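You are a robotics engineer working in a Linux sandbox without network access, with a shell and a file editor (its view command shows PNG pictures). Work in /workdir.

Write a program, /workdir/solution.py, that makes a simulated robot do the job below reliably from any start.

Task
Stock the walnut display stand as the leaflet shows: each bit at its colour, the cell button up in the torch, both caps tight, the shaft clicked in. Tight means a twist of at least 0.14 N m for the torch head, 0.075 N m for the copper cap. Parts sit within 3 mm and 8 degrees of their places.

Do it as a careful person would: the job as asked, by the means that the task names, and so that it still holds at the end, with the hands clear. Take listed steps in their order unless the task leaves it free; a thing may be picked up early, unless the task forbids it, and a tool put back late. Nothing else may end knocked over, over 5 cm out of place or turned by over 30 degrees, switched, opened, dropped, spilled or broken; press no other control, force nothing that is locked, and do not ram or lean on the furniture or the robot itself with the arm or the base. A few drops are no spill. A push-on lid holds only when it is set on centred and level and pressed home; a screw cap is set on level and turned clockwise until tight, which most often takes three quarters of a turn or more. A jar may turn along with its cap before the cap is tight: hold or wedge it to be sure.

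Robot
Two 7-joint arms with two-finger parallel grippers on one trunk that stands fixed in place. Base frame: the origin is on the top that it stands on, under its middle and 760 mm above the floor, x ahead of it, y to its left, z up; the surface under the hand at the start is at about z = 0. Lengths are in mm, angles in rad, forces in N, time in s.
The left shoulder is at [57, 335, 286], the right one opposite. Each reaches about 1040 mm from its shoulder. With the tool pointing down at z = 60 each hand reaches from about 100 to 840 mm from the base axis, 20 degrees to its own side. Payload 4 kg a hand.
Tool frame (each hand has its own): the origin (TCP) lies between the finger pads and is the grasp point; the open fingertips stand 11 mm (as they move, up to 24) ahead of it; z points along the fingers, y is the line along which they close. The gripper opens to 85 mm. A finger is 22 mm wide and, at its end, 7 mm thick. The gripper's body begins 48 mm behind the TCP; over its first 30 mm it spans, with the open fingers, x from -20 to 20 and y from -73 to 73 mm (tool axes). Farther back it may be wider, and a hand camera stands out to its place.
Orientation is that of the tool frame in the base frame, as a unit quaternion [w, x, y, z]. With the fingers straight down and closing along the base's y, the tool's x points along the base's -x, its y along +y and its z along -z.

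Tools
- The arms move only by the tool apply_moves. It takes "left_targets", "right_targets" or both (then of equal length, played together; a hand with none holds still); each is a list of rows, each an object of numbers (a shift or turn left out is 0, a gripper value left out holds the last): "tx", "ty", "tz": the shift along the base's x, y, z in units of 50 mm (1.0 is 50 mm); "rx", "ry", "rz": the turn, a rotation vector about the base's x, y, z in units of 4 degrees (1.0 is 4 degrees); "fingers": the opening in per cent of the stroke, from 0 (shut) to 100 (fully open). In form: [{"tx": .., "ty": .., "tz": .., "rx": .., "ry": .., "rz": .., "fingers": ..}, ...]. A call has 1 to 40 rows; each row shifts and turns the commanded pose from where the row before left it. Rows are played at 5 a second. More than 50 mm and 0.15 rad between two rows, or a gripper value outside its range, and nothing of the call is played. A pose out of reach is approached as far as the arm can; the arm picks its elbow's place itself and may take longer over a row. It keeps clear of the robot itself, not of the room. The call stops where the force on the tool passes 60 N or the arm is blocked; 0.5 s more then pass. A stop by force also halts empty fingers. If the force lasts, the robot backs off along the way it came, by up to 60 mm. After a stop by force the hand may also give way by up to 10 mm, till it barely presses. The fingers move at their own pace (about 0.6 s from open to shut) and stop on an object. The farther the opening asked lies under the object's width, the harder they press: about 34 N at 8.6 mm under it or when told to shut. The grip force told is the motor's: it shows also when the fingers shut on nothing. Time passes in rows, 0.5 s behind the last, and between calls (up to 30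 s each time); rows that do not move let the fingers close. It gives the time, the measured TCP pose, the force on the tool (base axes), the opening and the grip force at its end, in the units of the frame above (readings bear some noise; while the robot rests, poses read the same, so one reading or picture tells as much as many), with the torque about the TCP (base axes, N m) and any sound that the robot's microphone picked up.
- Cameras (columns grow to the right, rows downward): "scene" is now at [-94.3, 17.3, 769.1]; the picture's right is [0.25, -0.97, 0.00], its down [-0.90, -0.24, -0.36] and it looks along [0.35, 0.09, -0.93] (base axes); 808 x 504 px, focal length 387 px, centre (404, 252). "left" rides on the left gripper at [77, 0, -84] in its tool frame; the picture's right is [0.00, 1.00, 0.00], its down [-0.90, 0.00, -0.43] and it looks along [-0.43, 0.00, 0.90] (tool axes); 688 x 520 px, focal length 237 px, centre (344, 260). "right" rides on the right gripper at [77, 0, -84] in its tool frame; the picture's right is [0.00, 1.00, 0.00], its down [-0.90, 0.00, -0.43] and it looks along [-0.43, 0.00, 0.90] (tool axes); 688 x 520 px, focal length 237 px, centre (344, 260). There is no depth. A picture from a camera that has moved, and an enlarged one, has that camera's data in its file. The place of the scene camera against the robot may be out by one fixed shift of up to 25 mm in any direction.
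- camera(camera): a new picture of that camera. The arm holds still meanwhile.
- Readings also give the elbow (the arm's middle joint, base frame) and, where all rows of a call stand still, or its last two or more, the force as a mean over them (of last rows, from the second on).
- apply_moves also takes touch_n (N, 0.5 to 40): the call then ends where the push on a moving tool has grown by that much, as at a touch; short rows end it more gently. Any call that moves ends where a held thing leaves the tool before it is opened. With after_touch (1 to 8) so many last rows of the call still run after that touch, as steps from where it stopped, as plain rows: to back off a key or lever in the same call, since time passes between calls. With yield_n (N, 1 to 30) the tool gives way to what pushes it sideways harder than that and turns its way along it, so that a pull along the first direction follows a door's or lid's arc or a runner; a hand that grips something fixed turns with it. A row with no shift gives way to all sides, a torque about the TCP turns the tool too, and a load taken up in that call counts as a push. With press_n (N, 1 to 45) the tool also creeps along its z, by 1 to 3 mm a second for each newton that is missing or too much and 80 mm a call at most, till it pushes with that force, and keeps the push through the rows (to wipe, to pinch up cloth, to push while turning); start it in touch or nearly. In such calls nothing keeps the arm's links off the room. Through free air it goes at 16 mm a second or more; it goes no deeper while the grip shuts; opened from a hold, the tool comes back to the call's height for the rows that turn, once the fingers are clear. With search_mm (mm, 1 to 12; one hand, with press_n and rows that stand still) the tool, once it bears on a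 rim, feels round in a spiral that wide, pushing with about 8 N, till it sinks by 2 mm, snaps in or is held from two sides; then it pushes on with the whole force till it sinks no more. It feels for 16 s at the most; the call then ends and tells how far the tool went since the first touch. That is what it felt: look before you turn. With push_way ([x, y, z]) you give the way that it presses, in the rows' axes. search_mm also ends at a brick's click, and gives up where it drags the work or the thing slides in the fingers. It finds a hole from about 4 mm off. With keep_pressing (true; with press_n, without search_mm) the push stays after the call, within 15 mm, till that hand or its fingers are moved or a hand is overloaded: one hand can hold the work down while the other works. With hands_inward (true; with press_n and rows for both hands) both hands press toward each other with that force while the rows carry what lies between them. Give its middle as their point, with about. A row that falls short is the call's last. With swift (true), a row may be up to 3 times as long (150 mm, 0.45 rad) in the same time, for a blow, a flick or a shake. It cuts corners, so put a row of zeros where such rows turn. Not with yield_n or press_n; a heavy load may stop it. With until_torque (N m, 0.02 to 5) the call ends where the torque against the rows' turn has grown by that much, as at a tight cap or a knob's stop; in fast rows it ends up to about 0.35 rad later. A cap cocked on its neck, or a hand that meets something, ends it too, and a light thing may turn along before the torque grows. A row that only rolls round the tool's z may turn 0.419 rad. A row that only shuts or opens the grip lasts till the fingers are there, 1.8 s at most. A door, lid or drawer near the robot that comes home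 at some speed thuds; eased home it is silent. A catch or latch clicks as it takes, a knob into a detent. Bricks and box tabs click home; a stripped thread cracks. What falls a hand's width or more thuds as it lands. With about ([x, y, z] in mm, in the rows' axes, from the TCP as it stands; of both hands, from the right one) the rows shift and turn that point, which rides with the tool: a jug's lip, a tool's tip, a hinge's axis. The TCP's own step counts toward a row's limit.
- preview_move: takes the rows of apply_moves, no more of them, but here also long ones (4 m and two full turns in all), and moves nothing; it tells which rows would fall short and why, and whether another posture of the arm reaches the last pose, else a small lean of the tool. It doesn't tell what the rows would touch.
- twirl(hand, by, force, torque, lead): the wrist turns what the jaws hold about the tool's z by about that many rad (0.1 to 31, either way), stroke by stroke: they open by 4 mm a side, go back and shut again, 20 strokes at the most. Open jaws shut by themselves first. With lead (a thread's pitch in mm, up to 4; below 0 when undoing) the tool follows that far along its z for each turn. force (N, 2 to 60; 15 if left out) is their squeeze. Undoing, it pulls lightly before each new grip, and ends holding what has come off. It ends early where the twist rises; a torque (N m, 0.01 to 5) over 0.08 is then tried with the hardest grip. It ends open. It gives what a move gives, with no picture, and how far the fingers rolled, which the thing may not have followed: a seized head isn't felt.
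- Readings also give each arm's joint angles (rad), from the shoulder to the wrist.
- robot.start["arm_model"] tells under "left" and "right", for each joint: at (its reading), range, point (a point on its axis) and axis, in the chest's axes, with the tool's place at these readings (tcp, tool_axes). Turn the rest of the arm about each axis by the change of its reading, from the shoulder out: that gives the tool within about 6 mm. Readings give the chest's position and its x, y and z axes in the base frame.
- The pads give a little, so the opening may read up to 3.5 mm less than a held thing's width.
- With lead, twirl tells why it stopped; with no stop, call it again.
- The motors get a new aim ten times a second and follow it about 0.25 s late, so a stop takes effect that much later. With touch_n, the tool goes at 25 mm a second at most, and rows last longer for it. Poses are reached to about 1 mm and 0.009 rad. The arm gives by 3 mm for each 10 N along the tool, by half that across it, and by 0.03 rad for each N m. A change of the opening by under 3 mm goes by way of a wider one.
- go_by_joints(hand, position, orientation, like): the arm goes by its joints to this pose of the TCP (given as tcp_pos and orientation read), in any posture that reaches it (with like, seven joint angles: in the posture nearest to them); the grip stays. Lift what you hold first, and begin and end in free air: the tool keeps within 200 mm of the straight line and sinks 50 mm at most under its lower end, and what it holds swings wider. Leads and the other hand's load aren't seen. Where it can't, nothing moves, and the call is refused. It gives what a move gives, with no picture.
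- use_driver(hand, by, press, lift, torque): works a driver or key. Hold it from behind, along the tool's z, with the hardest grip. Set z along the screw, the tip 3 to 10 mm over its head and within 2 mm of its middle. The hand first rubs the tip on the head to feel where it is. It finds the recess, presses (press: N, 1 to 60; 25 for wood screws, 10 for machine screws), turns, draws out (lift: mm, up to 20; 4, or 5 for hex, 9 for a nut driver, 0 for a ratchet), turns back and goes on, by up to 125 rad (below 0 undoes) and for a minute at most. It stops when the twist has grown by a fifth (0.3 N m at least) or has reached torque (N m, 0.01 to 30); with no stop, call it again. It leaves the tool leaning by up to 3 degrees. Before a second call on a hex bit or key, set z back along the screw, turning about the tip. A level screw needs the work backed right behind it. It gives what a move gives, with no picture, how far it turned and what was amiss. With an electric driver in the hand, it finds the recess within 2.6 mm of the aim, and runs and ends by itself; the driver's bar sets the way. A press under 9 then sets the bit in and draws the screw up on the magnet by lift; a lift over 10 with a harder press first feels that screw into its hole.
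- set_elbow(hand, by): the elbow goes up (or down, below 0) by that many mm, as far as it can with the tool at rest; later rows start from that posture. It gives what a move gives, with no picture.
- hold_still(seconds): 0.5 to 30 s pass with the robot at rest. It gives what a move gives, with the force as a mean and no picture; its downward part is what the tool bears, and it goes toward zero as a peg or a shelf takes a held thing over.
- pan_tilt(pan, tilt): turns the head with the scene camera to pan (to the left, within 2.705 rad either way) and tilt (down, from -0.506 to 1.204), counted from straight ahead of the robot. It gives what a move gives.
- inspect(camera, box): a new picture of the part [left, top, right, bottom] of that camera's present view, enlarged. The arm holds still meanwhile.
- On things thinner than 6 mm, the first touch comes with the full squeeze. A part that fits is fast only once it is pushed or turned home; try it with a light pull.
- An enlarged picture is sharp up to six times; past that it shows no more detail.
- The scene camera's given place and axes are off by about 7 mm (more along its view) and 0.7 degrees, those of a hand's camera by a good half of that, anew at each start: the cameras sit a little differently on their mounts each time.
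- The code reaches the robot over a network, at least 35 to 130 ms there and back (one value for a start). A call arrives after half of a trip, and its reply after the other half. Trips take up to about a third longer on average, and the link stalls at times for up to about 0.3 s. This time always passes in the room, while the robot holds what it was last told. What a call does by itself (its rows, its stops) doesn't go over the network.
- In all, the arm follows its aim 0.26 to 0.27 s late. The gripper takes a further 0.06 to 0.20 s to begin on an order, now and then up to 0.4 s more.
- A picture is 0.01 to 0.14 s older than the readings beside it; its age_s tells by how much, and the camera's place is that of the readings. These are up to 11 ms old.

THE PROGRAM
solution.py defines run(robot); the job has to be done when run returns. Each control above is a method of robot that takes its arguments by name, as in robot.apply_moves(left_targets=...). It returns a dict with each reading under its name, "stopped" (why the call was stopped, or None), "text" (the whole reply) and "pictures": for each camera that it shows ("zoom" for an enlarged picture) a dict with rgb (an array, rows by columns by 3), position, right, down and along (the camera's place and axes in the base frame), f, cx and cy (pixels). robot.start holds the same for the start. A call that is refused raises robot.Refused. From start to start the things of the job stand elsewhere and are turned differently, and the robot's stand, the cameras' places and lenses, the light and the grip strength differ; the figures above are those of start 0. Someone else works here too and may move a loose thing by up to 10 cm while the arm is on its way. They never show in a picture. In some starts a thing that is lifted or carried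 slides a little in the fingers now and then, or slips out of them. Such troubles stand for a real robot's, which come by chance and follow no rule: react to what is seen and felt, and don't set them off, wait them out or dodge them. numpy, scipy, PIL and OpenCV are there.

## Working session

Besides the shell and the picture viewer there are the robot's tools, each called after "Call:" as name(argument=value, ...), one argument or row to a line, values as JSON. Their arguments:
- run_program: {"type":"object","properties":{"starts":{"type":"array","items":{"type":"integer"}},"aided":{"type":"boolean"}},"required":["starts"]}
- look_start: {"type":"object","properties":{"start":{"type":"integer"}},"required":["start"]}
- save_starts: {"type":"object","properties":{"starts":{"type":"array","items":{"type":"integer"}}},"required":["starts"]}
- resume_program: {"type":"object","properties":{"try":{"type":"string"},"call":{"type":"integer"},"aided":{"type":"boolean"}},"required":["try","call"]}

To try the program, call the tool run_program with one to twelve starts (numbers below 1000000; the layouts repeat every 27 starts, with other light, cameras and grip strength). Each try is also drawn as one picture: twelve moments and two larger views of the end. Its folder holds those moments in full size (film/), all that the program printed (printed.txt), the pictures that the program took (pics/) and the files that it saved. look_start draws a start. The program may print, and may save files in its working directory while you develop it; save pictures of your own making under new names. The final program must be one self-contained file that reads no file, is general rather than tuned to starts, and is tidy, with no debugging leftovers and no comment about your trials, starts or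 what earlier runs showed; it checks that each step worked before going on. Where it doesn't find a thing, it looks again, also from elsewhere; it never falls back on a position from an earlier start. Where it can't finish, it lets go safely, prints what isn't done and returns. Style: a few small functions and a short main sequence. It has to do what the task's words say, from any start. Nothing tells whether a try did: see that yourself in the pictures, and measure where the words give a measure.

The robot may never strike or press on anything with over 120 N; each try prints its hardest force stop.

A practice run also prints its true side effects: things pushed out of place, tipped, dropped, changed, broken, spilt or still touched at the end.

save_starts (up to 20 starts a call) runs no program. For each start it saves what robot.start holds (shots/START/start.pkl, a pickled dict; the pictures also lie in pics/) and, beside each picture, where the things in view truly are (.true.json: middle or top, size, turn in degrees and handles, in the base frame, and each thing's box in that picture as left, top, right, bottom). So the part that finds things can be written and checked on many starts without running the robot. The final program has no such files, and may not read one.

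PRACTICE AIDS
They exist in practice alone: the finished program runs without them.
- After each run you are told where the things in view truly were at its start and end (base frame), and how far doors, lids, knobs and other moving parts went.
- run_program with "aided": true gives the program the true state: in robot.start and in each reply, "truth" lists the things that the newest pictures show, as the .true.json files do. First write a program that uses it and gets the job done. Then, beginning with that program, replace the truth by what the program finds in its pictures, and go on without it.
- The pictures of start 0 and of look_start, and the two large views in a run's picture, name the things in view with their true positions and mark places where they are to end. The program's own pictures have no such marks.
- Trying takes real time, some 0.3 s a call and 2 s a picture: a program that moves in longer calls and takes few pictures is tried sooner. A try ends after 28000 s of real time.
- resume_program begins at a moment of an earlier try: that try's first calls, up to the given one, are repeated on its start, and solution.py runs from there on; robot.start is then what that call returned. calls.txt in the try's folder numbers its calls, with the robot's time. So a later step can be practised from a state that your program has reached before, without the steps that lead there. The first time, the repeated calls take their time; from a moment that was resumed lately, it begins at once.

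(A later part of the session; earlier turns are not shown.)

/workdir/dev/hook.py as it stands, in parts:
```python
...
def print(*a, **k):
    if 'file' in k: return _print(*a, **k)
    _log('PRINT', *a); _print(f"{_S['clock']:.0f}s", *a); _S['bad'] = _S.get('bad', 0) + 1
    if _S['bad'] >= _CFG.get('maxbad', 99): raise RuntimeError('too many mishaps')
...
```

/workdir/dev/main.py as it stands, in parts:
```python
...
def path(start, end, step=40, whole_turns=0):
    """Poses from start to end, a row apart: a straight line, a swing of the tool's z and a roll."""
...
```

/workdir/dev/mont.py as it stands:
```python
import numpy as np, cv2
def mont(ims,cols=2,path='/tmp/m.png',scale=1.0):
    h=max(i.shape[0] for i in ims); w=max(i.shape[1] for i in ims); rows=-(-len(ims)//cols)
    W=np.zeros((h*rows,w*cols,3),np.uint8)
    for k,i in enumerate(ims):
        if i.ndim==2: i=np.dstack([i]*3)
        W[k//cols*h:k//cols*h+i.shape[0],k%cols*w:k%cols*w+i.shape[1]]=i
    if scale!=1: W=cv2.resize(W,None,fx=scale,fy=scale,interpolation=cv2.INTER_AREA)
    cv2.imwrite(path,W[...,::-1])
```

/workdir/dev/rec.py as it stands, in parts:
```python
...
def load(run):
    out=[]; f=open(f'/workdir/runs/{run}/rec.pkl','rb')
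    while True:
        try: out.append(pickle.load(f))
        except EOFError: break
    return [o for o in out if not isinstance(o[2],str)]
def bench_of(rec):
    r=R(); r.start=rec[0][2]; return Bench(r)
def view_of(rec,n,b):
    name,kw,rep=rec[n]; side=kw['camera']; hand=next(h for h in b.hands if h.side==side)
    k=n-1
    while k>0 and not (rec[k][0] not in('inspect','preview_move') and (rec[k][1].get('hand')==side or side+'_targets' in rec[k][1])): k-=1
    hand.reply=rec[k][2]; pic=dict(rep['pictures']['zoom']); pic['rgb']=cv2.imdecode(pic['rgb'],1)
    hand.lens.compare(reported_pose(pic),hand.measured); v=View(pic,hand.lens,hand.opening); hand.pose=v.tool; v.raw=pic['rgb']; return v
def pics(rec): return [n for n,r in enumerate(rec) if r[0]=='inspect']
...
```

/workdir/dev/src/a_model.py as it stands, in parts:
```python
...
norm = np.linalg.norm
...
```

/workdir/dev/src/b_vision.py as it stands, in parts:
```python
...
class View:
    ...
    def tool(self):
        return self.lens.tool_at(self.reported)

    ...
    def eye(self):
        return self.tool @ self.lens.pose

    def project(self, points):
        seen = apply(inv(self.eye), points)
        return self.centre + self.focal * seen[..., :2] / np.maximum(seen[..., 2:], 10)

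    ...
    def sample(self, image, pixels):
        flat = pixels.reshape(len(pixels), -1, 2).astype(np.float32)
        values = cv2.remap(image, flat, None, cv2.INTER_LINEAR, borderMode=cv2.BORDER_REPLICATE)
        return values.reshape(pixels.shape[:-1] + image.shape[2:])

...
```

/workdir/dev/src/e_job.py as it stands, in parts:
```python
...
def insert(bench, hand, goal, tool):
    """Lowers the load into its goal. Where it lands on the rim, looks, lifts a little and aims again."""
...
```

```bash
cd /workdir/dev; cat hook.py rec.py lg; cat t4.py t5.py; ls ../runs
```

```text
# ================================================================ development hook
import pickle as _pk, json as _json, os as _os, time as _time, traceback as _tb, io as _io
np.set_printoptions(suppress=True, linewidth=250, precision=2)
_CFG = {}
#CFG
_S = dict(n=0, clock=0, log=None, rec=[], bench=None, depth=0)
def _log(*a):
    if _S['log']: print(f"[{_S['n']:3d} {_S['clock']:6.1f}]", *a, file=_S['log'], flush=True)
def _p(T):
    if T is None: return 'None'
    tilt = np.arccos(np.clip(abs(T[2, 2]), 0, 1)) / DEG
    return f"({T[0,3]:.1f},{T[1,3]:.1f},{T[2,3]:.1f} y{np.arctan2(-T[0,1],T[1,1])/DEG:.1f} t{tilt:.1f})"
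class _Rec:
    def __init__(s, robot): s._r = robot; s.start = robot.start; s.Refused = robot.Refused
    def __getattr__(s, name):
        def f(**kw):
            try: r = getattr(s._r, name)(**kw)
            except s.Refused as e:
                _log('REFUSED', name, str(e)[:300]); _S['rec'].append((name, kw, 'refused')); raise
            _S['n'] += 1; _S['clock'] = r.get('clock', _S['clock'])
            q = dict(r); q['pictures'] = {k: {**v, 'rgb': cv2.imencode('.png', np.asarray(v['rgb']))[1]} for k, v in r.get('pictures', {}).items()}
            if _S.get('recf'): _pk.dump((name, kw, q), _S['recf']); _S['recf'].flush()
            side = kw.get('hand') or kw.get('camera') or ('left' if 'left_targets' in kw else 'right')
            if name == 'preview_move':
                if 'short' in r['text']: _log('preview', r['text'][:420])
            elif name != 'inspect':
                rows = kw.get(side + '_targets', []); extra = [l for l in r['text'].split('\n') if not l.startswith(('left_', 'right_', 'chest', 'head', 'clock', 'left j', 'right j'))]
                _log('  ', side[0], name[:5], len(rows), {k: v for k, v in kw.items() if k in ('touch_n', 'press_n', 'search_mm', 'by', 'torque')} or '', r[side + '_tcp_pos'], 'F', r[side + '_ft_force'], 'o', r[side + '_opening'], 'j7', round(r[side + '_joint angles'][6], 1), ' | '.join(extra).split('; the commanded pose')[0].replace('the force on the tool changed by as much as was asked', 'TOUCH')[:330])
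            return r
        return f
def _wrap(name, show, before=None):
    f = globals()[name]
    def g(*a, **k):
        if before: before(*a, **k)
        t = _time.process_time(); _S['depth'] += name in ('find_board', 'fit_loose', 'slide', 'refit', 'detour_plan', 'fit_load')
        try: r = f(*a, **k)
        finally: _S['depth'] -= name in ('find_board', 'fit_loose', 'slide', 'refit', 'detour_plan', 'fit_load')
        if _S['depth'] == 0 and show: _log(name, show(r, *a, **k), f'{_time.process_time()-t:.1f}s')
        return r
    globals()[name] = g
_wrap('find_board', lambda r, v, t, *a, **k: f'{t.name} {r:.2f} {_p(t.local)}')
_wrap('slide', lambda r, v, t, *a, **k: f'{t.name} {r:.2f} {_p(t.pose)}')
_wrap('refit', lambda r, v, t, *a, **k: f'{t.name} {r:.2f} {_p(t.pose)}')
_wrap('support', lambda r, v, t, *a, **k: f'{[x.name for x in t][:2]} {r:.2f}')
_wrap('fit_loose', lambda r, v, t, *a, **k: f'{t.name} {np.array(r)} {_p(t.pose)}')
_wrap('search', lambda r, b, t, *a: f'{t.name} {t.parent and t.parent.name} {_p(t.local)}')
_wrap('best_plan', lambda r, b, t, g: r and f'{t.name} {r.hand.side} pick{_p(t.pose@r.grip)} put{_p(r.goal.pose@r.grip)} span {r.span:.1f}')
_wrap('detour_plan', lambda r, b, t: r and f'{t.name} {r.hand.side} pick{_p(t.pose@r.grip)} put{_p(r.goal.pose@r.grip)} part{_p(r.goal.pose)}')
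_wrap('insert', lambda r, b, h, g, tool: f'{h.load.name} {r} off {(h.measured-tool)[:3,3]} depth {g.depth}')
def _b4(v, p, *a): _S['was'] = p.pose
_wrap('fit_load', lambda r, v, p, *a: f"{p.name} {r:.2f} moved {v.tool[:3,:3].T@(p.pose-_S['was'])[:3,3]} {v.tool[:3,:3].T@turn_of(p.pose@inv(_S['was']))/DEG}", _b4)
_wrap('take_aim', lambda r, *a: _p(r))
_wrap('match_bits', lambda r, b: [(p.name, p.nest[:2], p.colour and round(p.colour[0])) for p in b.parts[10:16]])
_wrap('calibrate', lambda r, b: f'{_p(b.stand.pose)} ' + ' '.join(f'{(inv(LENS)@h.lens.local)[:3,3]}{turn_of(inv(LENS)@h.lens.local)/DEG}' for h in b.hands))
def _snap(bench, part):
    _log('=====', part.name)
    if not _S.get('recf'): return
    class P(_pk.Pickler):
        def persistent_id(s, o): return 'robot' if isinstance(o, _Rec) else o.__name__ if isinstance(o, type) and o.__name__ in _CLS else None
    _os.makedirs('snap', exist_ok=True); ov = bench.overview
    with open(f"snap/{_S['n']}.pkl", 'wb') as f: P(f).dump((bench, bench.parts.index(part)))
_CLS = ('Bench', 'Hand', 'Thing', 'Part', 'Lens', 'View')
_wrap('stock', None, _snap)
def _load(path, robot):
    class U(_pk.Unpickler):
        def persistent_load(s, i): return robot if i == 'robot' else globals()[i]
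    return U(open(path, 'rb')).load()
_run, _print = run, print
def print(*a, **k):
    if 'file' in k: return _print(*a, **k)
    _log('PRINT', *a); _print(f"{_S['clock']:.0f}s", *a); _S['bad'] = _S.get('bad', 0) + 1
    if _S['bad'] >= _CFG.get('maxbad', 99): raise RuntimeError('too many mishaps')
def run(robot):
    _S['log'] = open('log.txt', 'w'); _S['recf'] = open('rec.pkl', 'wb'); rr = _Rec(robot); t0 = _time.time()
    _pk.dump(('start', {}, dict(robot.start)), _S['recf'])
    try:
        for k, cfg in _CFG.get('by', {}).items():
            if np.allclose(_pk.load(open(f'/workdir/shots/{k}/start.pkl', 'rb'))['left_tcp_pos'], robot.start['left_tcp_pos'], atol=2): _CFG.update(cfg)
        if robot.start['clock'] > 0:
            bench, k = _load(_CFG['snap'], rr); _S['n'] = int(_CFG['snap'].split('/')[-1][:-4])
            rr.start = dict(robot.start); rr.start['pictures'] = _pk.load(open('/workdir/shots/0/start.pkl', 'rb'))['pictures']
            for part, new in zip(bench.parts, make_parts(bench.stand, *bench.trays)):
                for key in ('seat', 'depth', 'drop', 'holds', 'force', 'torque', 'solids', 'lines', 'holes', 'offsets'): setattr(part, key, getattr(new, key))
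            todo = _CFG.get('only', range(k, 18))
        elif 'only' in _CFG:
            bench = Bench(rr); calibrate(bench); todo = _CFG['only']; survey(bench, bench.parts[:4])
        else: _run(rr); todo = None
        if todo is not None:
            for k in todo: stock(bench, bench.parts[k])
            _snap(bench, bench.parts[-1])
            if 'exp' in _CFG: exec(open('/workdir/dev/' + _CFG['exp']).read(), globals()); experiment(bench)
    except Exception:
        _log(_tb.format_exc()); _print(_tb.format_exc()[-600:])
    _log('real', round(_time.time() - t0), 'cpu', round(_time.process_time()))
# offline access to a run's record
import pickle,sys,time
exec(open('/workdir/solution.py').read())
from mont import mont
print=_print
class R: pass
def load(run):
    out=[]; f=open(f'/workdir/runs/{run}/rec.pkl','rb')
    while True:
        try: out.append(pickle.load(f))
        except EOFError: break
    return [o for o in out if not isinstance(o[2],str)]
def bench_of(rec):
    r=R(); r.start=rec[0][2]; return Bench(r)
def view_of(rec,n,b):
    name,kw,rep=rec[n]; side=kw['camera']; hand=next(h for h in b.hands if h.side==side)
    k=n-1
    while k>0 and not (rec[k][0] not in('inspect','preview_move') and (rec[k][1].get('hand')==side or side+'_targets' in rec[k][1])): k-=1
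    hand.reply=rec[k][2]; pic=dict(rep['pictures']['zoom']); pic['rgb']=cv2.imdecode(pic['rgb'],1)
    hand.lens.compare(reported_pose(pic),hand.measured); v=View(pic,hand.lens,hand.opening); hand.pose=v.tool; v.raw=pic['rgb']; return v
def pics(rec): return [n for n,r in enumerate(rec) if r[0]=='inspect']
def snap(run,n):
    r=R(); return _load(f'/workdir/runs/{run}/snap/{n}.pkl',r)[0]
def draw(v,things,others=(),k=1):
    im=cv2.resize(v.raw,None,fx=k,fy=k,interpolation=cv2.INTER_CUBIC)
    for t in things:
        p,_,h=visible_edges(v,t,list(others))
        for (x,y),hh in zip(v.project(apply(t.pose,p)),h): cv2.circle(im,(int(((x+.5)*k-.5)*16),int(((y+.5)*k-.5)*16)),10,(0,255,255) if hh else (255,0,255),-1,cv2.LINE_AA,4)
    return im
def crop(v,p,o=(),S=400,span=None,also=()):
    x,y=v.project(p.middle); s=v.focal/norm(v.eye[:3,3]-p.middle); k=S/(s*(span or max(p.length*.9,50)))
    return cv2.warpAffine(draw(v,[p,*also],o,k=k),np.float32([[1,0,S/2-x*k],[0,1,S/2-y*k]]),(S,S))
def held(run):
    """(part name, view, nominal part) for the first put-hover picture of every part in a run"""
    import re
    rec=load(run); log=open(f'/workdir/runs/{run}/log.txt').read().split('\n'); sn=sorted(int(f[:-4]) for f in _os.listdir(f'/workdir/runs/{run}/snap')); out=[]; seen=set()
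    for l in log:
        m=re.match(r'\[ *(\d+) .*fit_load ([a-z ]+) \d',l)
        if m and m[2] not in seen:
            seen.add(m[2]); n=int(m[1]); b=snap(run,max(s for s in sn if s<n)); p=next(q for q in b.parts if q.name==m[2])
            new=next(q for q in make_parts(b.stand,*b.trays) if q.name==p.name); p.solids,p.lines,p.holes=new.solids,new.lines,new.holes
            v=view_of(rec,n,b); h=next(h for h in b.hands if h.side==rec[n][1]['camera'])
            g=max(k for k in range(n) if rec[k][0]=='apply_moves' and [r.get('fingers') for r in rec[k][1].get(h.side+'_targets',[])]==[0])
            i=max(k for k in range(g) if rec[k][0]=='inspect'); vi=view_of(rec,i,b); car=p.parent or p; sight(b,vi,car)
            h.reply=rec[g][2]; loc=inv(h.measured)@p.pose; loc[1,3]=0; h.pose=v.tool; p.parent,p.local=h,loc
            out.append((p,v,b))
    return out
#!/bin/bash
# lg run from to
awk -v a=${2:-0} -v b=${3:-9999} '{n=substr($0,2,4)+0} substr($0,1,1)!="[" || (n>=a && n<=b)' /workdir/runs/$1/log.txt | grep -v '^ \|^Traceback\|^$' | sed -E 's/ [0-9.]+s$//; s/stopped in row/@/; s/ \((left|right) hand\)//; s/ apply / /; s/ +/ /g; s/, /,/g' | cut -c1-${W:-250}
# offline planning check on all true layouts
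import sys,pickle,time
exec(open('/workdir/solution.py').read())
TR=pickle.load(open('truth.pkl','rb'))
NM={'torch barrel':'torch barrel','driver handle':'driver handle','copper capsule':'copper capsule','cell':'purple cell'}
class R: pass
def setup(n):
    r=R(); r.start=pickle.load(open(f'/workdir/shots/{n}/start.pkl','rb')); b=Bench(r); T=TR[n]
    f=lambda k: pose(*T[k]['centre'][:2],yaw=T[k]['yaw'])
    b.stand.local=f('walnut display stand'); b.trays[0].local=f('brass compass')@pose(34,56); b.trays[1].local=f('bit rail')@pose(0,63)
    b.leaflet.local=pose(*(np.round((b.trays[0].local[:2,3]+[107,255]-[30,0])/50)*50+[30,0]),yaw=-90)
    for p in b.parts[:4]:
        t=T[NM[p.name]]
        if t['tilt']>30: p.put(None,pose(*t['centre'][:2],p.width/2,t['yaw']+90,90)@pose(yaw=90,z=-p.length/2))
        elif t['foot_top_z'][0]==5: p.parent,p.local=p.tray,pose(*p.nest)
        else: p.put(None,f(NM[p.name]))
    return b
if __name__=='__main__':
  for n in map(int,sys.argv[1:]):
    b=setup(n); o=f'{n}: '; t=time.time()
    for p in b.parts:
        pl=best_plan(b,p,seat_goals(p))
        if pl is None: o+=f'{p.name[-4:]}:NONE '; p.parent,p.local=p.holder,pose(*p.seat); continue
        bl=np.vstack([b.blocks(but=p),footprints(TRUNK)]); c=crowding(p.pose@pl.grip,pl.span+GAP,bl),crowding(pl.goal.pose@pl.grip,pl.span+GAP,bl)
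        lean=np.arccos(-pl.grip[2,2])/DEG; o+=f"{pl.hand.side[0]}{lean:.0f}"+(f"[{c[0]:.0f},{c[1]:.0f}]" if max(c)>2.6 else '')+' '
        for h in b.hands: h.parked=h is not pl.hand
        pl.hand.reply={**pl.hand.reply,pl.hand.side+'_joint angles':posture(pl.hand.sign,pl.goal.pose@pl.grip)}
        p.parent,p.local=p.holder,raised(pl.goal.local,-p.drop)
    _print(o,round(time.time()-t))
exec(open('rec.py').read())
rec=load(sys.argv[1]); b=bench_of(rec); P=pics(rec); V=[view_of(rec,n,b) for n in P[:8]]
stand=b.stand; fits=[(find_board([v],stand),stand.local) for v in V[:2]]; _,known=max(fits,key=lambda f:f[0])
heading=np.arctan2(known[1,0],known[0,0])/DEG; M=[]
for v in V[2:]:
    find_board([v],stand,yaws=heading+np.arange(-6,7,3)); M.append(Match(v,stand,[],3))
for v in V[:2]:
    find_board([v],stand,yaws=heading+np.arange(-6,7,3)); M.append(Match(v,stand,[],3))
stand.put(None,known)
def show(): print(_p(stand.pose),' '.join(f'{(inv(LENS)@h.lens.local)[:3,3]}{turn_of(inv(LENS)@h.lens.local)/DEG}' for h in b.hands),[round(support([v],[stand],[]),2) for v in V])
unknowns=[(stand,rigid(stand.pose[:3,3]),(20,20,0,0,0,5))]+[(h.lens,LENS,(3,3,3,.5,.5,.5)) for h in b.hands]
adjust([(v,stand) for v in V],unknowns,[],(15,),M); show()
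adjust([(v,stand) for v in V],unknowns,[],(3,2,1.5,1)); show()
mont([draw(v,[stand]) for v in V[:4]])
003_start0
004_start0
005_start0
006_start0
007_start0
008_start0
009_start0
009_start1
009_start16
009_start2
009_start21
009_start22
009_start3
009_start5
009_start6
010_start21
010_start22
010_start24
010_start3
010_start6
010_start8
011_start0
012_start0
013_start0
014_start0
015_start0
016_start0
016_start1
016_start7
016_start9
017_start27
017_start29
017_start30
017_start31
017_start32
017_start33
017_start35
017_start37
017_start43
017_start47
017_start48
017_start49
```

View /workdir/start0/pics/000_scene.png

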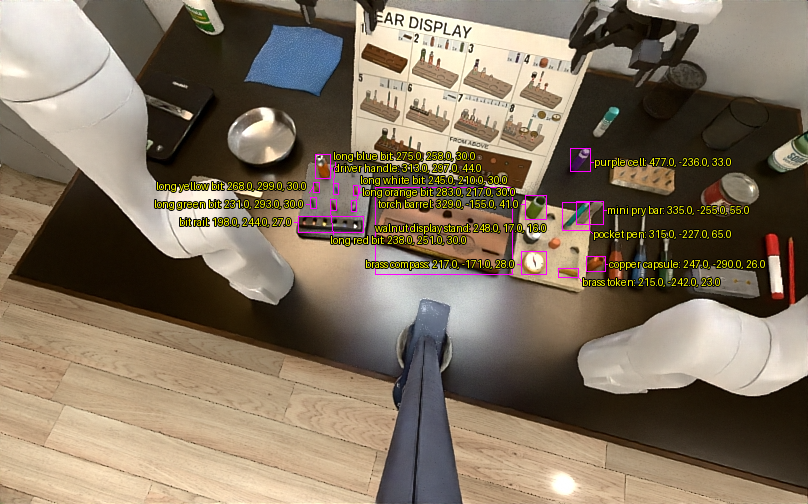

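```bash
cd /workdir; ls runs/017_start49 runs/017_start49/film | head -50; cat dev/mont.py; python3 - <<'E'
import pickle
T=pickle.load(open('/workdir/dev/truth.pkl','rb'))
print(T[0].keys())
print(T[0]['cell'] if 'cell' in T[0] else T[0]['purple cell'])
E
cat runs/017_start49/*.txt | head -5; ls shots/0 shots/0/pics
```

```text
runs/017_start49:
calls.txt
film
film.png
log.txt
pics
printed.txt
rec.pkl
snap
solution.py

runs/017_start49/film:
00_0s.png
01_27s.png
02_54s.png
03_85s.png
04_113s.png
05_143s.png
06_192s.png
07_294s.png
08_485s.png
09_599s.png
10_741s.png
11_891s.png
import numpy as np, cv2
def mont(ims,cols=2,path='/tmp/m.png',scale=1.0):
    h=max(i.shape[0] for i in ims); w=max(i.shape[1] for i in ims); rows=-(-len(ims)//cols)
    W=np.zeros((h*rows,w*cols,3),np.uint8)
    for k,i in enumerate(ims):
        if i.ndim==2: i=np.dstack([i]*3)
        W[k//cols*h:k//cols*h+i.shape[0],k%cols*w:k%cols*w+i.shape[1]]=i
    if scale!=1: W=cv2.resize(W,None,fx=scale,fy=scale,interpolation=cv2.INTER_AREA)
    cv2.imwrite(path,W[...,::-1])
dict_keys(['walnut display stand', 'torch barrel', 'driver handle', 'copper capsule', 'pocket pen', 'mini pry bar', 'purple cell', 'bit rail', 'long red bit', 'long orange bit', 'long yellow bit', 'long green bit', 'long blue bit', 'long white bit', 'brass compass', 'brass token'])
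{'name': 'purple cell', 'centre': [477.0, -236.0, 33.0], 'size': [18.0, 18.0, 65.0], 'yaw': 121.0, 'tilt': 0, 'foot_top_z': [0.0, 65.0]}
1 1.8 s apply_moves
2 6.7 s go_by_joints
3 7.7 s apply_moves
4 15.6 s go_by_joints
5 15.7 s inspect
shots/0:
pics
start.pkl

shots/0/pics:
000_left.json
000_left.png
000_left.true.json
000_right.json
000_right.png
000_right.true.json
000_scene.json
000_scene.png
000_scene.true.json
```

```bash
cd /workdir/dev; cat > t6.py <<'E'
exec(open('rec.py').read())
ims=[]
for run in sys.argv[1:]:
    rec=load(run); b=bench_of(rec); P=[n for n in pics(rec) if rec[n][1]['box']==[145,0,543,301]]
    V={n:view_of(rec,n,b) for n in P}
    print(run,[(n,V[n].tool[:2,3].round().tolist()) for n in P])
    for side in(1,-1):
        S=[n for n in P if norm(V[n].tool[:2,3]-[340,190*side])<10]
        if len(S)<3: continue
        a,c=V[S[1]],V[S[2]]
        px=np.dstack(np.meshgrid(np.arange(688),np.arange(520))).astype(float)
        ray=np.dstack([(px-c.centre)/c.focal,np.ones(px.shape[:2])])@c.eye[:3,:3].T
        pts=c.eye[:3,3]+ray*((15-c.eye[2,3])/ray[...,2:])
        old=a.sample(a.rgb,a.project(pts))
        d=np.sqrt(c.rgb+15)-np.sqrt(old+15)
        ims.append((run,side,c.raw,np.clip(norm(d,axis=2)*80,0,255).astype(np.uint8)))
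import pickle; pickle.dump(ims,open('/tmp/ims.pkl','wb'))
E
python3 t6.py 017_start49 017_start43 017_start37; python3 - <<'E'
import pickle,sys
sys.path.insert(0,'/workdir/dev')
from mont import mont
I=pickle.load(open('/tmp/ims.pkl','rb')); print([(i[0],i[1]) for i in I])
S=[I[1],I[3],I[4]] if len(I)>4 else I
mont([x for i in S for x in i[2:]],2)
E
```

```text
017_start49 [(5, [340.0, -190.0]), (6, [340.0, 190.0]), (9, [448.0, -401.0]), (10, [449.0, 401.0]), (43, [340.0, -190.0]), (44, [340.0, 191.0]), (364, [337.0, -190.0]), (365, [341.0, 188.0]), (368, [452.0, -398.0]), (369, [450.0, 401.0]), (372, [211.0, -330.0]), (373, [210.0, 331.0]), (376, [431.0, -90.0]), (377, [430.0, 91.0])]
017_start43 [(5, [340.0, -190.0]), (6, [340.0, 191.0]), (33, [340.0, -190.0]), (34, [341.0, 190.0]), (99, [341.0, -188.0]), (100, [340.0, 190.0]), (111, [340.0, -191.0]), (112, [340.0, 189.0])]
017_start37 [(5, [340.0, -190.0]), (6, [340.0, 190.0]), (33, [340.0, -190.0]), (34, [341.0, 192.0]), (42, [449.0, -400.0]), (43, [449.0, 401.0]), (48, [210.0, -330.0]), (49, [207.0, 330.0]), (89, [340.0, -191.0]), (90, [340.0, 190.0])]
[('017_start49', 1), ('017_start49', -1), ('017_start43', 1), ('017_start43', -1), ('017_start37', 1), ('017_start37', -1)]
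```

View /tmp/m.png

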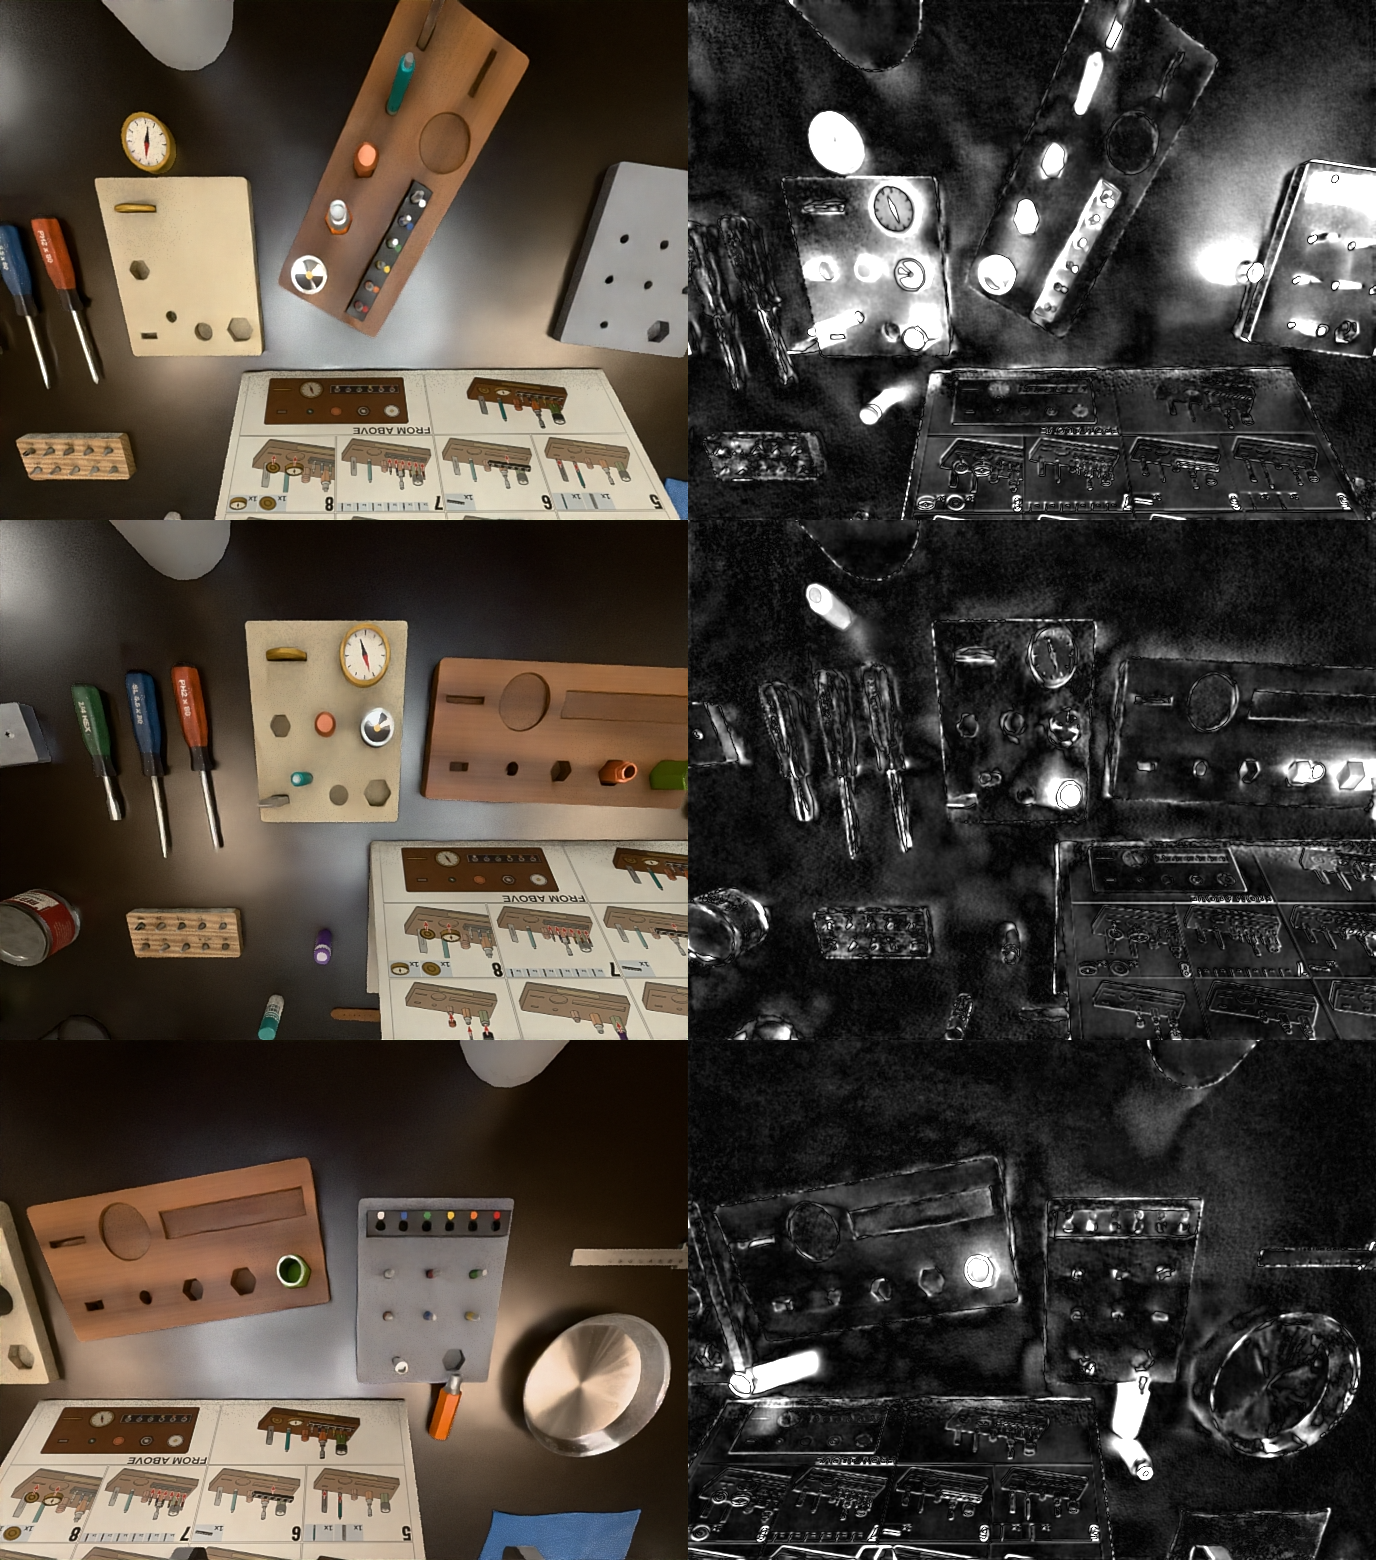

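```bash
cd /workdir/dev; python3 - <<'E'
import pickle,numpy as np,cv2
from mont import mont
ims=[]
for n in range(27):
    s=pickle.load(open(f'/workdir/shots/{n}/start.pkl','rb'))['pictures']['scene']
    xs,ys=np.meshgrid(np.arange(760,-40,-3.4),np.arange(800,-800,-3.4),indexing='ij')
    P=np.dstack([xs,ys,0*xs])-s['position']; z=P@s['along']
    u=(P@s['right'])/z*s['f']+s['cx']; v=(P@s['down'])/z*s['f']+s['cy']
    im=cv2.remap(np.asarray(s['rgb']),u.astype('f4'),v.astype('f4'),cv2.INTER_LINEAR)
    im=(255*(im/255.)**0.7).astype('u1')
    cv2.putText(im,str(n),(3,228),0,.7,(255,255,0),2); ims.append(im)
mont(ims,4)
E
```

```text
(no output)
```

View /tmp/m.png

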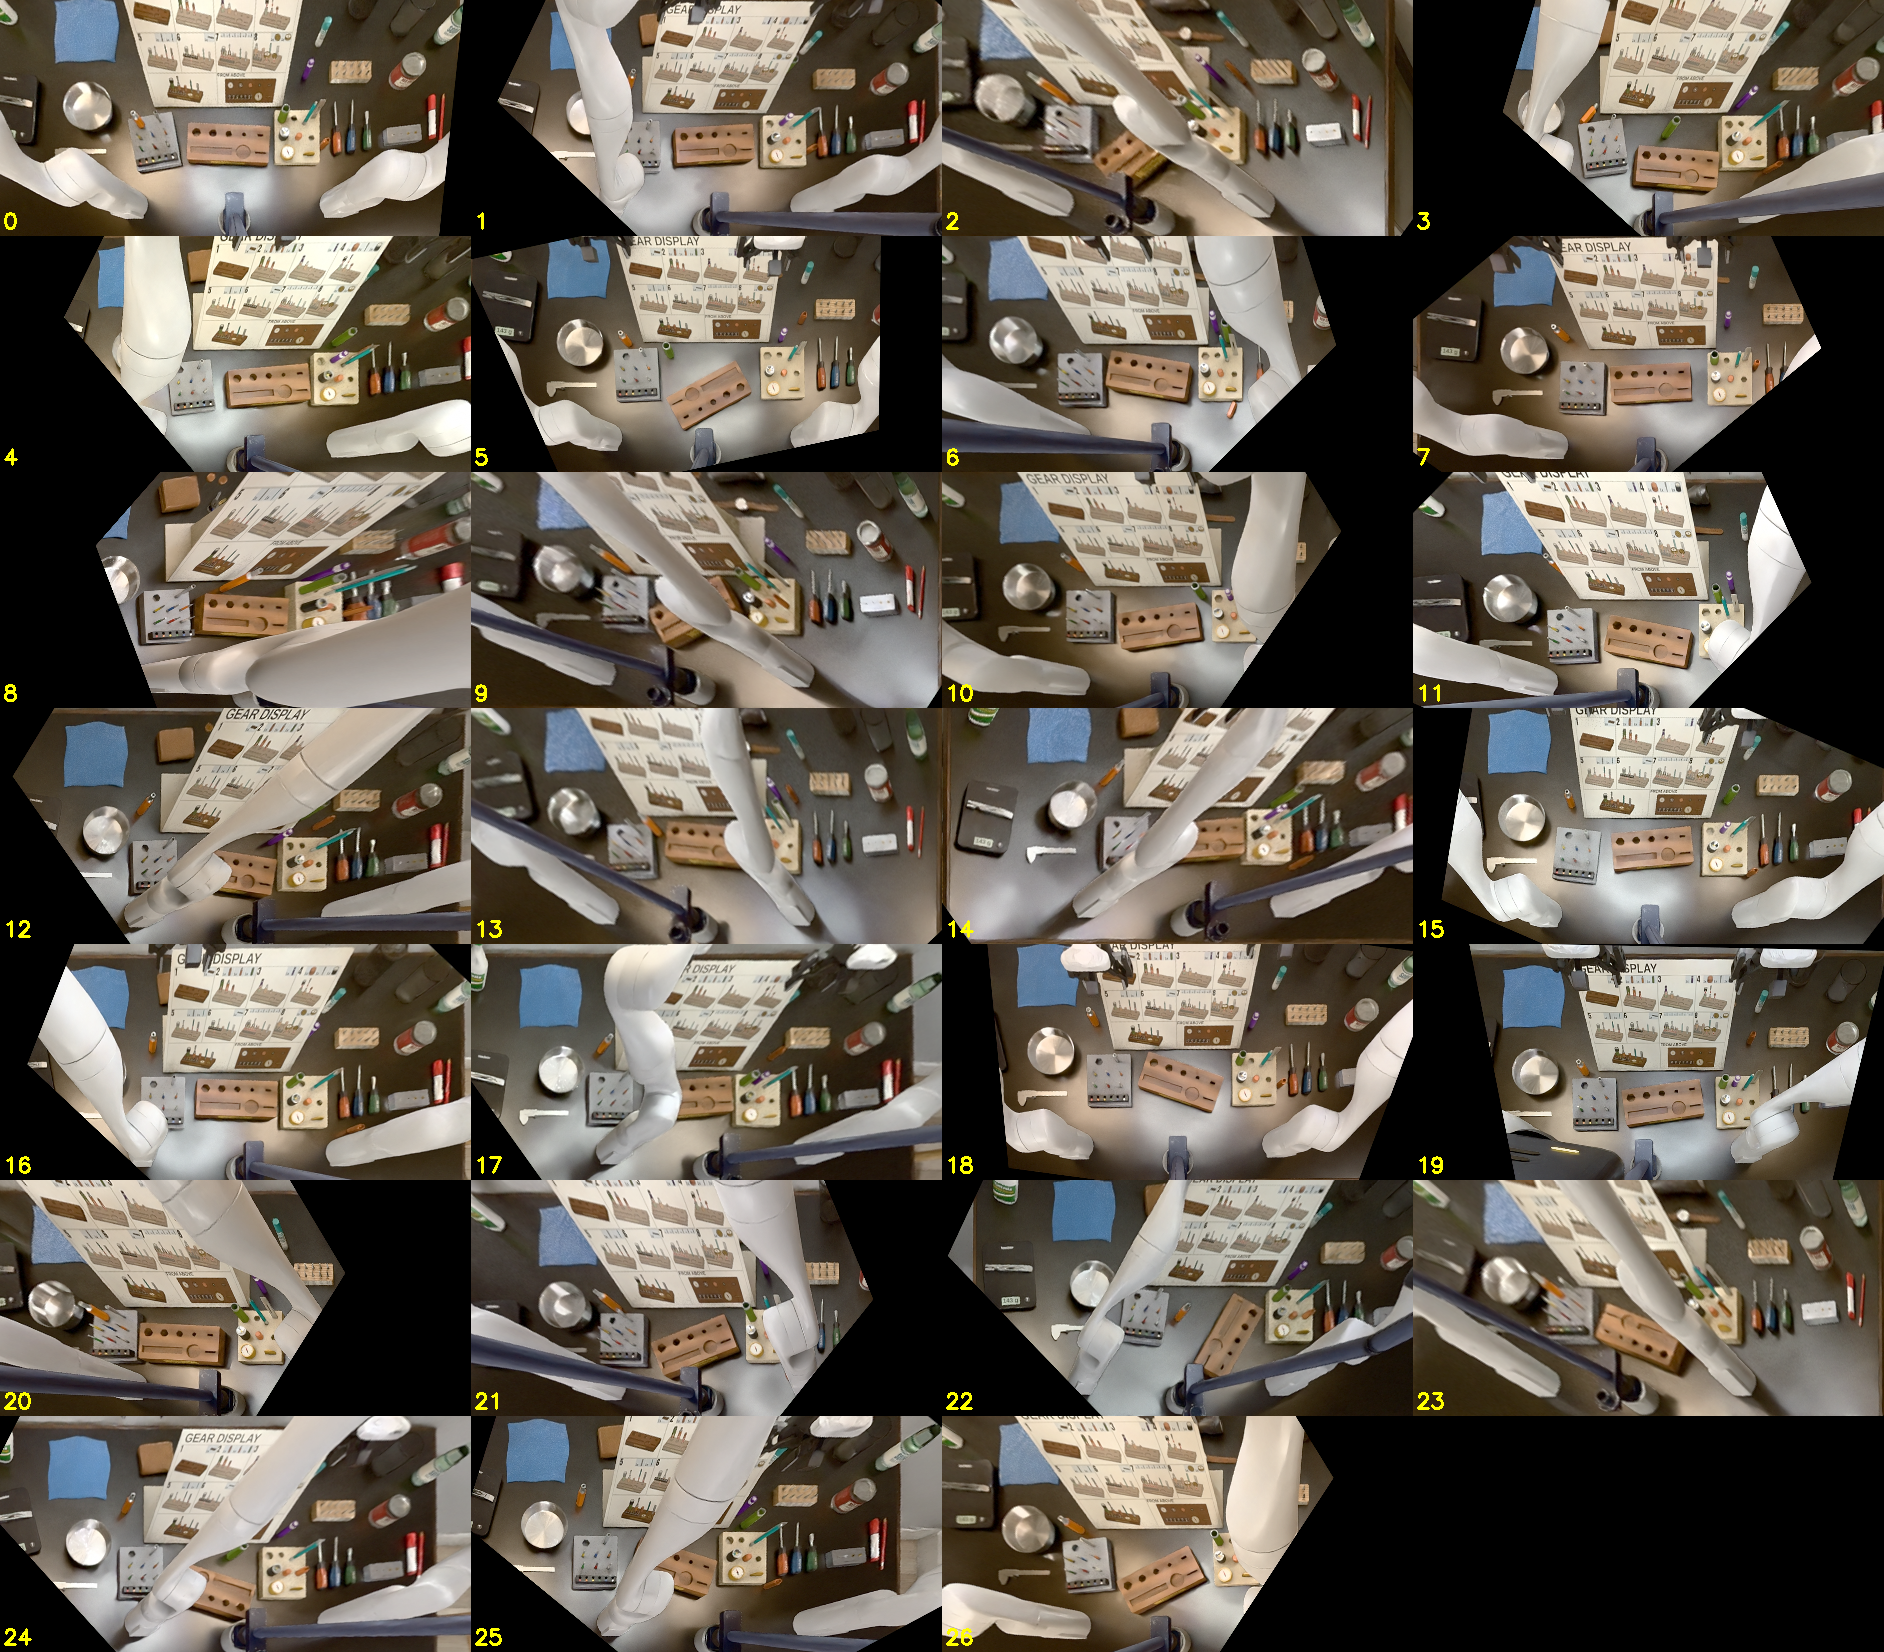

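```bash
cd /workdir/dev; grep -n "=====\|PRINT" ../runs/017_start30/log.txt | head -8; W=210 ./lg 017_start30 62 100 | grep -v preview | head -60; grep -n "=====\|PRINT" ../runs/017_start31/log.txt | sed -n 5,9p
```

```text
54:[ 41   78.1] ===== torch barrel
74:[ 57  114.8] ===== driver handle
78:[ 61  122.5] PRINT driver handle: the driver handle is not where it was
99:[ 78  158.2] PRINT driver handle: the fingers missed the driver handle
103:[ 82  161.2] PRINT driver handle: the driver handle is not where it was
147:[115  217.4] PRINT driver handle: the driver handle does not go in
179:[139  253.4] PRINT driver handle: the driver handle does not go in
190:[148  269.9] PRINT driver handle: the driver handle slipped out of the fingers
[ 62 129.6] r 30 [340.0,-190.2,388.2] F [0.2,-0.5,0.4] o 85.5 j7 2.7 
[ 63 130.4] l 1 [291.0,518.8,370.0] F [0.0,0.0,0.0] o 85.2 j7 1.2 
[ 64 136.0] l go_by 0 [291.4,518.5,369.8] F [0.4,0.0,0.1] o 85.2 j7 1.0 
[ 65 140.3] l 19 [341.2,189.8,391.3] F [-0.3,0.1,0.3] o 85.2 j7 2.4 
[ 67 140.3] slide stand 0.44 (185.8,-80.5,0.0 y-95.1 t0.0)
[ 67 140.3] slide beige tray 0.49 (272.9,-304.9,0.0 y-90.0 t0.0)
[ 67 140.3] slide grey tray 0.42 (259.1,153.8,0.0 y-82.4 t0.0)
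[ 67 140.3] slide leaflet 0.53 (380.4,-51.0,0.0 y-90.1 t0.0)
[ 68 140.3] fit_loose driver handle [0.3 0.6] (185.3,-385.8,0.0 y11.1 t0.0)
[ 68 140.3] search driver handle None (185.3,-385.8,0.0 y11.1 t0.0)
[ 68 140.3] best_plan driver handle right pick(190.0,-391.2,55.5 y-48.9 t28.0) put(224.0,-37.3,65.5 y-35.1 t28.0) span 21.0
[ 69 147.9] l 19 [290.5,522.5,330.3] F [-0.1,0.1,-0.5] o 85.2 j7 1.0 
[ 72 150.6] r 10 [187.0,-392.4,126.3] F [0.2,0.0,0.6] o 50.5 j7 3.0 
[ 73 150.6] refit driver handle 0.34 (187.1,-388.2,0.0 y5.9 t0.0)
[ 73 150.6] support ['driver handle'] 0.34
[ 74 151.9] r 2 [190.5,-394.6,109.3] F [0.8,-0.5,0.0] o 30.6 j7 2.9 
[ 75 154.7] r 11 {'touch_n': 4} [191.6,-394.7,53.4] F [-0.3,-0.3,1.1] o 30.6 j7 2.7 
[ 76 155.7] r 1 [191.6,-394.7,53.8] F [-0.4,-0.2,-0.1] o 16.9 j7 2.7 
[ 77 156.6] r 1 [191.6,-394.7,53.8] F [-0.6,0.7,0.6] o 34.2 j7 2.7 
[ 78 158.2] r 5 [191.0,-393.5,125.4] F [-0.3,0.4,-0.1] o 34.2 j7 2.8 
[ 78 158.2] PRINT driver handle: the fingers missed the driver handle
[ 78 158.2] best_plan driver handle right pick(194.2,-387.4,55.5 y5.9 t28.0) put(224.0,-37.3,65.5 y-35.1 t28.0) span 21.0
[ 81 161.2] r 10 [194.1,-387.0,126.5] F [-0.3,-0.4,0.0] o 50.4 j7 2.8 
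[ 82 161.2] refit driver handle 0.25 (191.9,-388.8,0.0 y-19.7 t0.0)
[ 82 161.2] PRINT driver handle: the driver handle is not where it was
[ 83 164.3] r 10 [340.6,-188.5,389.6] F [-0.1,0.8,-0.1] o 85.3 j7 2.5 
[ 84 168.9] l 19 [340.6,188.7,389.8] F [-0.1,-1.0,-0.5] o 85.2 j7 2.4 
[ 86 168.9] slide stand 0.47 (185.9,-80.6,0.0 y-95.1 t0.0)
[ 86 168.9] slide beige tray 0.48 (273.4,-305.3,0.0 y-90.0 t0.0)
[ 86 168.9] slide grey tray 0.40 (259.3,153.6,0.0 y-82.4 t0.0)
[ 86 168.9] slide leaflet 0.57 (380.3,-51.0,0.0 y-90.1 t0.0)
[ 87 168.9] fit_loose driver handle [0.3 0.39] (190.1,-375.1,10.5 y113.7 t90.0)
[ 88 168.9] fit_loose driver handle [0.25 0.34] (295.3,-438.6,10.5 y-137.9 t90.0)
[ 89 168.9] fit_loose driver handle [0.22 0.1 ] (350.0,202.8,10.5 y-6.0 t90.0)
[ 90 168.9] fit_loose driver handle [0.64 0.61] (343.8,220.5,10.5 y5.6 t90.0)
[ 90 168.9] search driver handle None (343.8,220.5,10.5 y5.6 t90.0)
[ 90 168.9] best_plan None
[ 91 188.6] r 19 [291.2,-521.9,328.5] F [-0.1,-0.1,-0.1] o 85.3 j7 1.0 
[ 93 188.6] detour_plan driver handle left pick(373.5,196.1,25.8 y-39.4 t0.0) put(373.5,359.0,25.8 y-0.0 t0.0) part(335.0,359.0,10.5 y45.0 t90.0)
[ 94 190.9] l 7 [370.7,196.7,122.4] F [0.0,-1.0,-0.2] o 53.2 j7 2.6 
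[ 95 190.9] refit driver handle 0.68 (343.8,220.6,10.5 y5.7 t90.0)
[ 95 190.9] support ['driver handle'] 0.68
[ 96 192.8] l 5 [375.1,197.5,50.7] F [0.4,-0.4,0.2] o 33.1 j7 2.4 
[ 97 194.3] l 5 {'touch_n': 4} [373.7,197.2,26.5] F [0.0,0.4,0.7] o 33.1 j7 2.3 
[ 98 195.3] l 1 [373.7,197.2,26.8] F [-0.1,0.0,1.0] o 24.3 j7 2.3 
[ 99 196.4] l 3 [375.1,197.7,47.6] F [-0.3,0.1,-0.8] o 24.3 j7 2.4 
[100 199.2] l 11 [373.7,359.0,47.7] F [0.0,0.0,-1.2] o 24.3 j7 2.2 
<run_path>.Mishap: no hand can take the copper capsule to its place
During handling of the above exception,another exception occurred:
RuntimeError: too many mishaps
137:[108  195.1] ===== copper cap
195:[149  338.8] ===== torch head
205:[158  349.2] PRINT torch head: the fingers missed the torch head
215:[167  359.4] PRINT torch head: the fingers missed the torch head
225:[176  370.7] PRINT torch head: the fingers missed the torch head
```

```bash
cd /workdir/dev; W=200 ./lg 017_start30 101 113 | grep -v preview | head -30; cat > t7.py <<'E'
exec(open('rec.py').read())
rec=load('017_start30'); b=bench_of(rec); P=[n for n in pics(rec) if 94<n<112]; print(P)
ims=[view_of(rec,n,b).raw for n in P[:4]]
rec=load('017_start31'); b=bench_of(rec); P=[n for n in pics(rec) if 105<n<160]; print(P)
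ims+=[view_of(rec,n,b).raw for n in (P[0],P[-1])]
mont(ims,3,scale=.75)
E
python3 t7.py
```

```text
[101 199.2] fit_load driver handle 0.60 moved [ 0.17 -0.39 0.19] [ 0. 0.11 -0.34]
[101 199.2] take_aim (373.3,359.2,26.5 y-0.3 t0.1)
[102 200.6] l 3 [374.4,358.9,40.5] F [-2.4,-0.6,24.8] o 24.2 j7 2.2 
[103 201.7] l 7 {'touch_n': 5} [374.6,358.9,39.7] F [-0.1,-0.9,-0.5] o 24.2 j7 2.2 @ 2: TOUCH
[103 201.7] insert driver handle False off [ 1.32 -0.26 13.15] depth 0
[104 202.4] l 1 [374.9,360.2,50.6] F [-0.8,-0.6,0.2] o 24.2 j7 2.3 
[105 204.4] l 7 [372.5,359.8,44.7] F [1.2,1.1,0.0] o 24.2 j7 2.3 
[106 204.4] fit_load driver handle 0.66 moved [ 0.39 -0. -1.48] [0. 1.03 0.07]
[106 204.4] take_aim (373.4,359.2,25.8 y-0.3 t1.1)
[107 205.8] l 3 [371.7,360.6,38.7] F [-5.8,2.1,28.5] o 24.2 j7 2.2 
[108 206.7] l 7 {'touch_n': 5} [371.9,360.5,38.2] F [-0.2,-0.6,1.5] o 24.2 j7 2.2 @ 2: TOUCH
[108 206.7] insert driver handle False off [-1.51 1.29 12.44] depth 0
[109 207.5] l 1 [371.4,360.9,48.0] F [1.0,0.5,-0.1] o 24.2 j7 2.2 
[110 211.0] l 11 [373.9,195.9,45.1] F [-0.3,0.0,-1.0] o 24.2 j7 2.4 
[111 211.0] fit_load driver handle 0.63 moved [ 0.36 0.03 -1.27] [0. 0.71 0.1 ]
[111 211.0] take_aim (373.8,196.3,25.0 y-39.5 t1.8)
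[112 212.4] l 3 [374.2,195.9,28.4] F [-0.3,-0.2,-0.7] o 24.2 j7 2.3 
[113 213.8] l 3 {'touch_n': 5} [374.0,195.8,24.5] F [-1.4,-0.7,0.9] o 24.2 j7 2.3 @ 3: TOUCH
[113 213.8] insert driver handle True off [ 0.2 -0.53 -0.48] depth 0
<run_path>.Mishap: no hand can take the copper capsule to its place
During handling of the above exception,another exception occurred:
RuntimeError: too many mishaps
[95, 101, 106, 111]
[108, 112, 118, 121, 124, 127, 130, 133, 136, 141, 149, 153]
```

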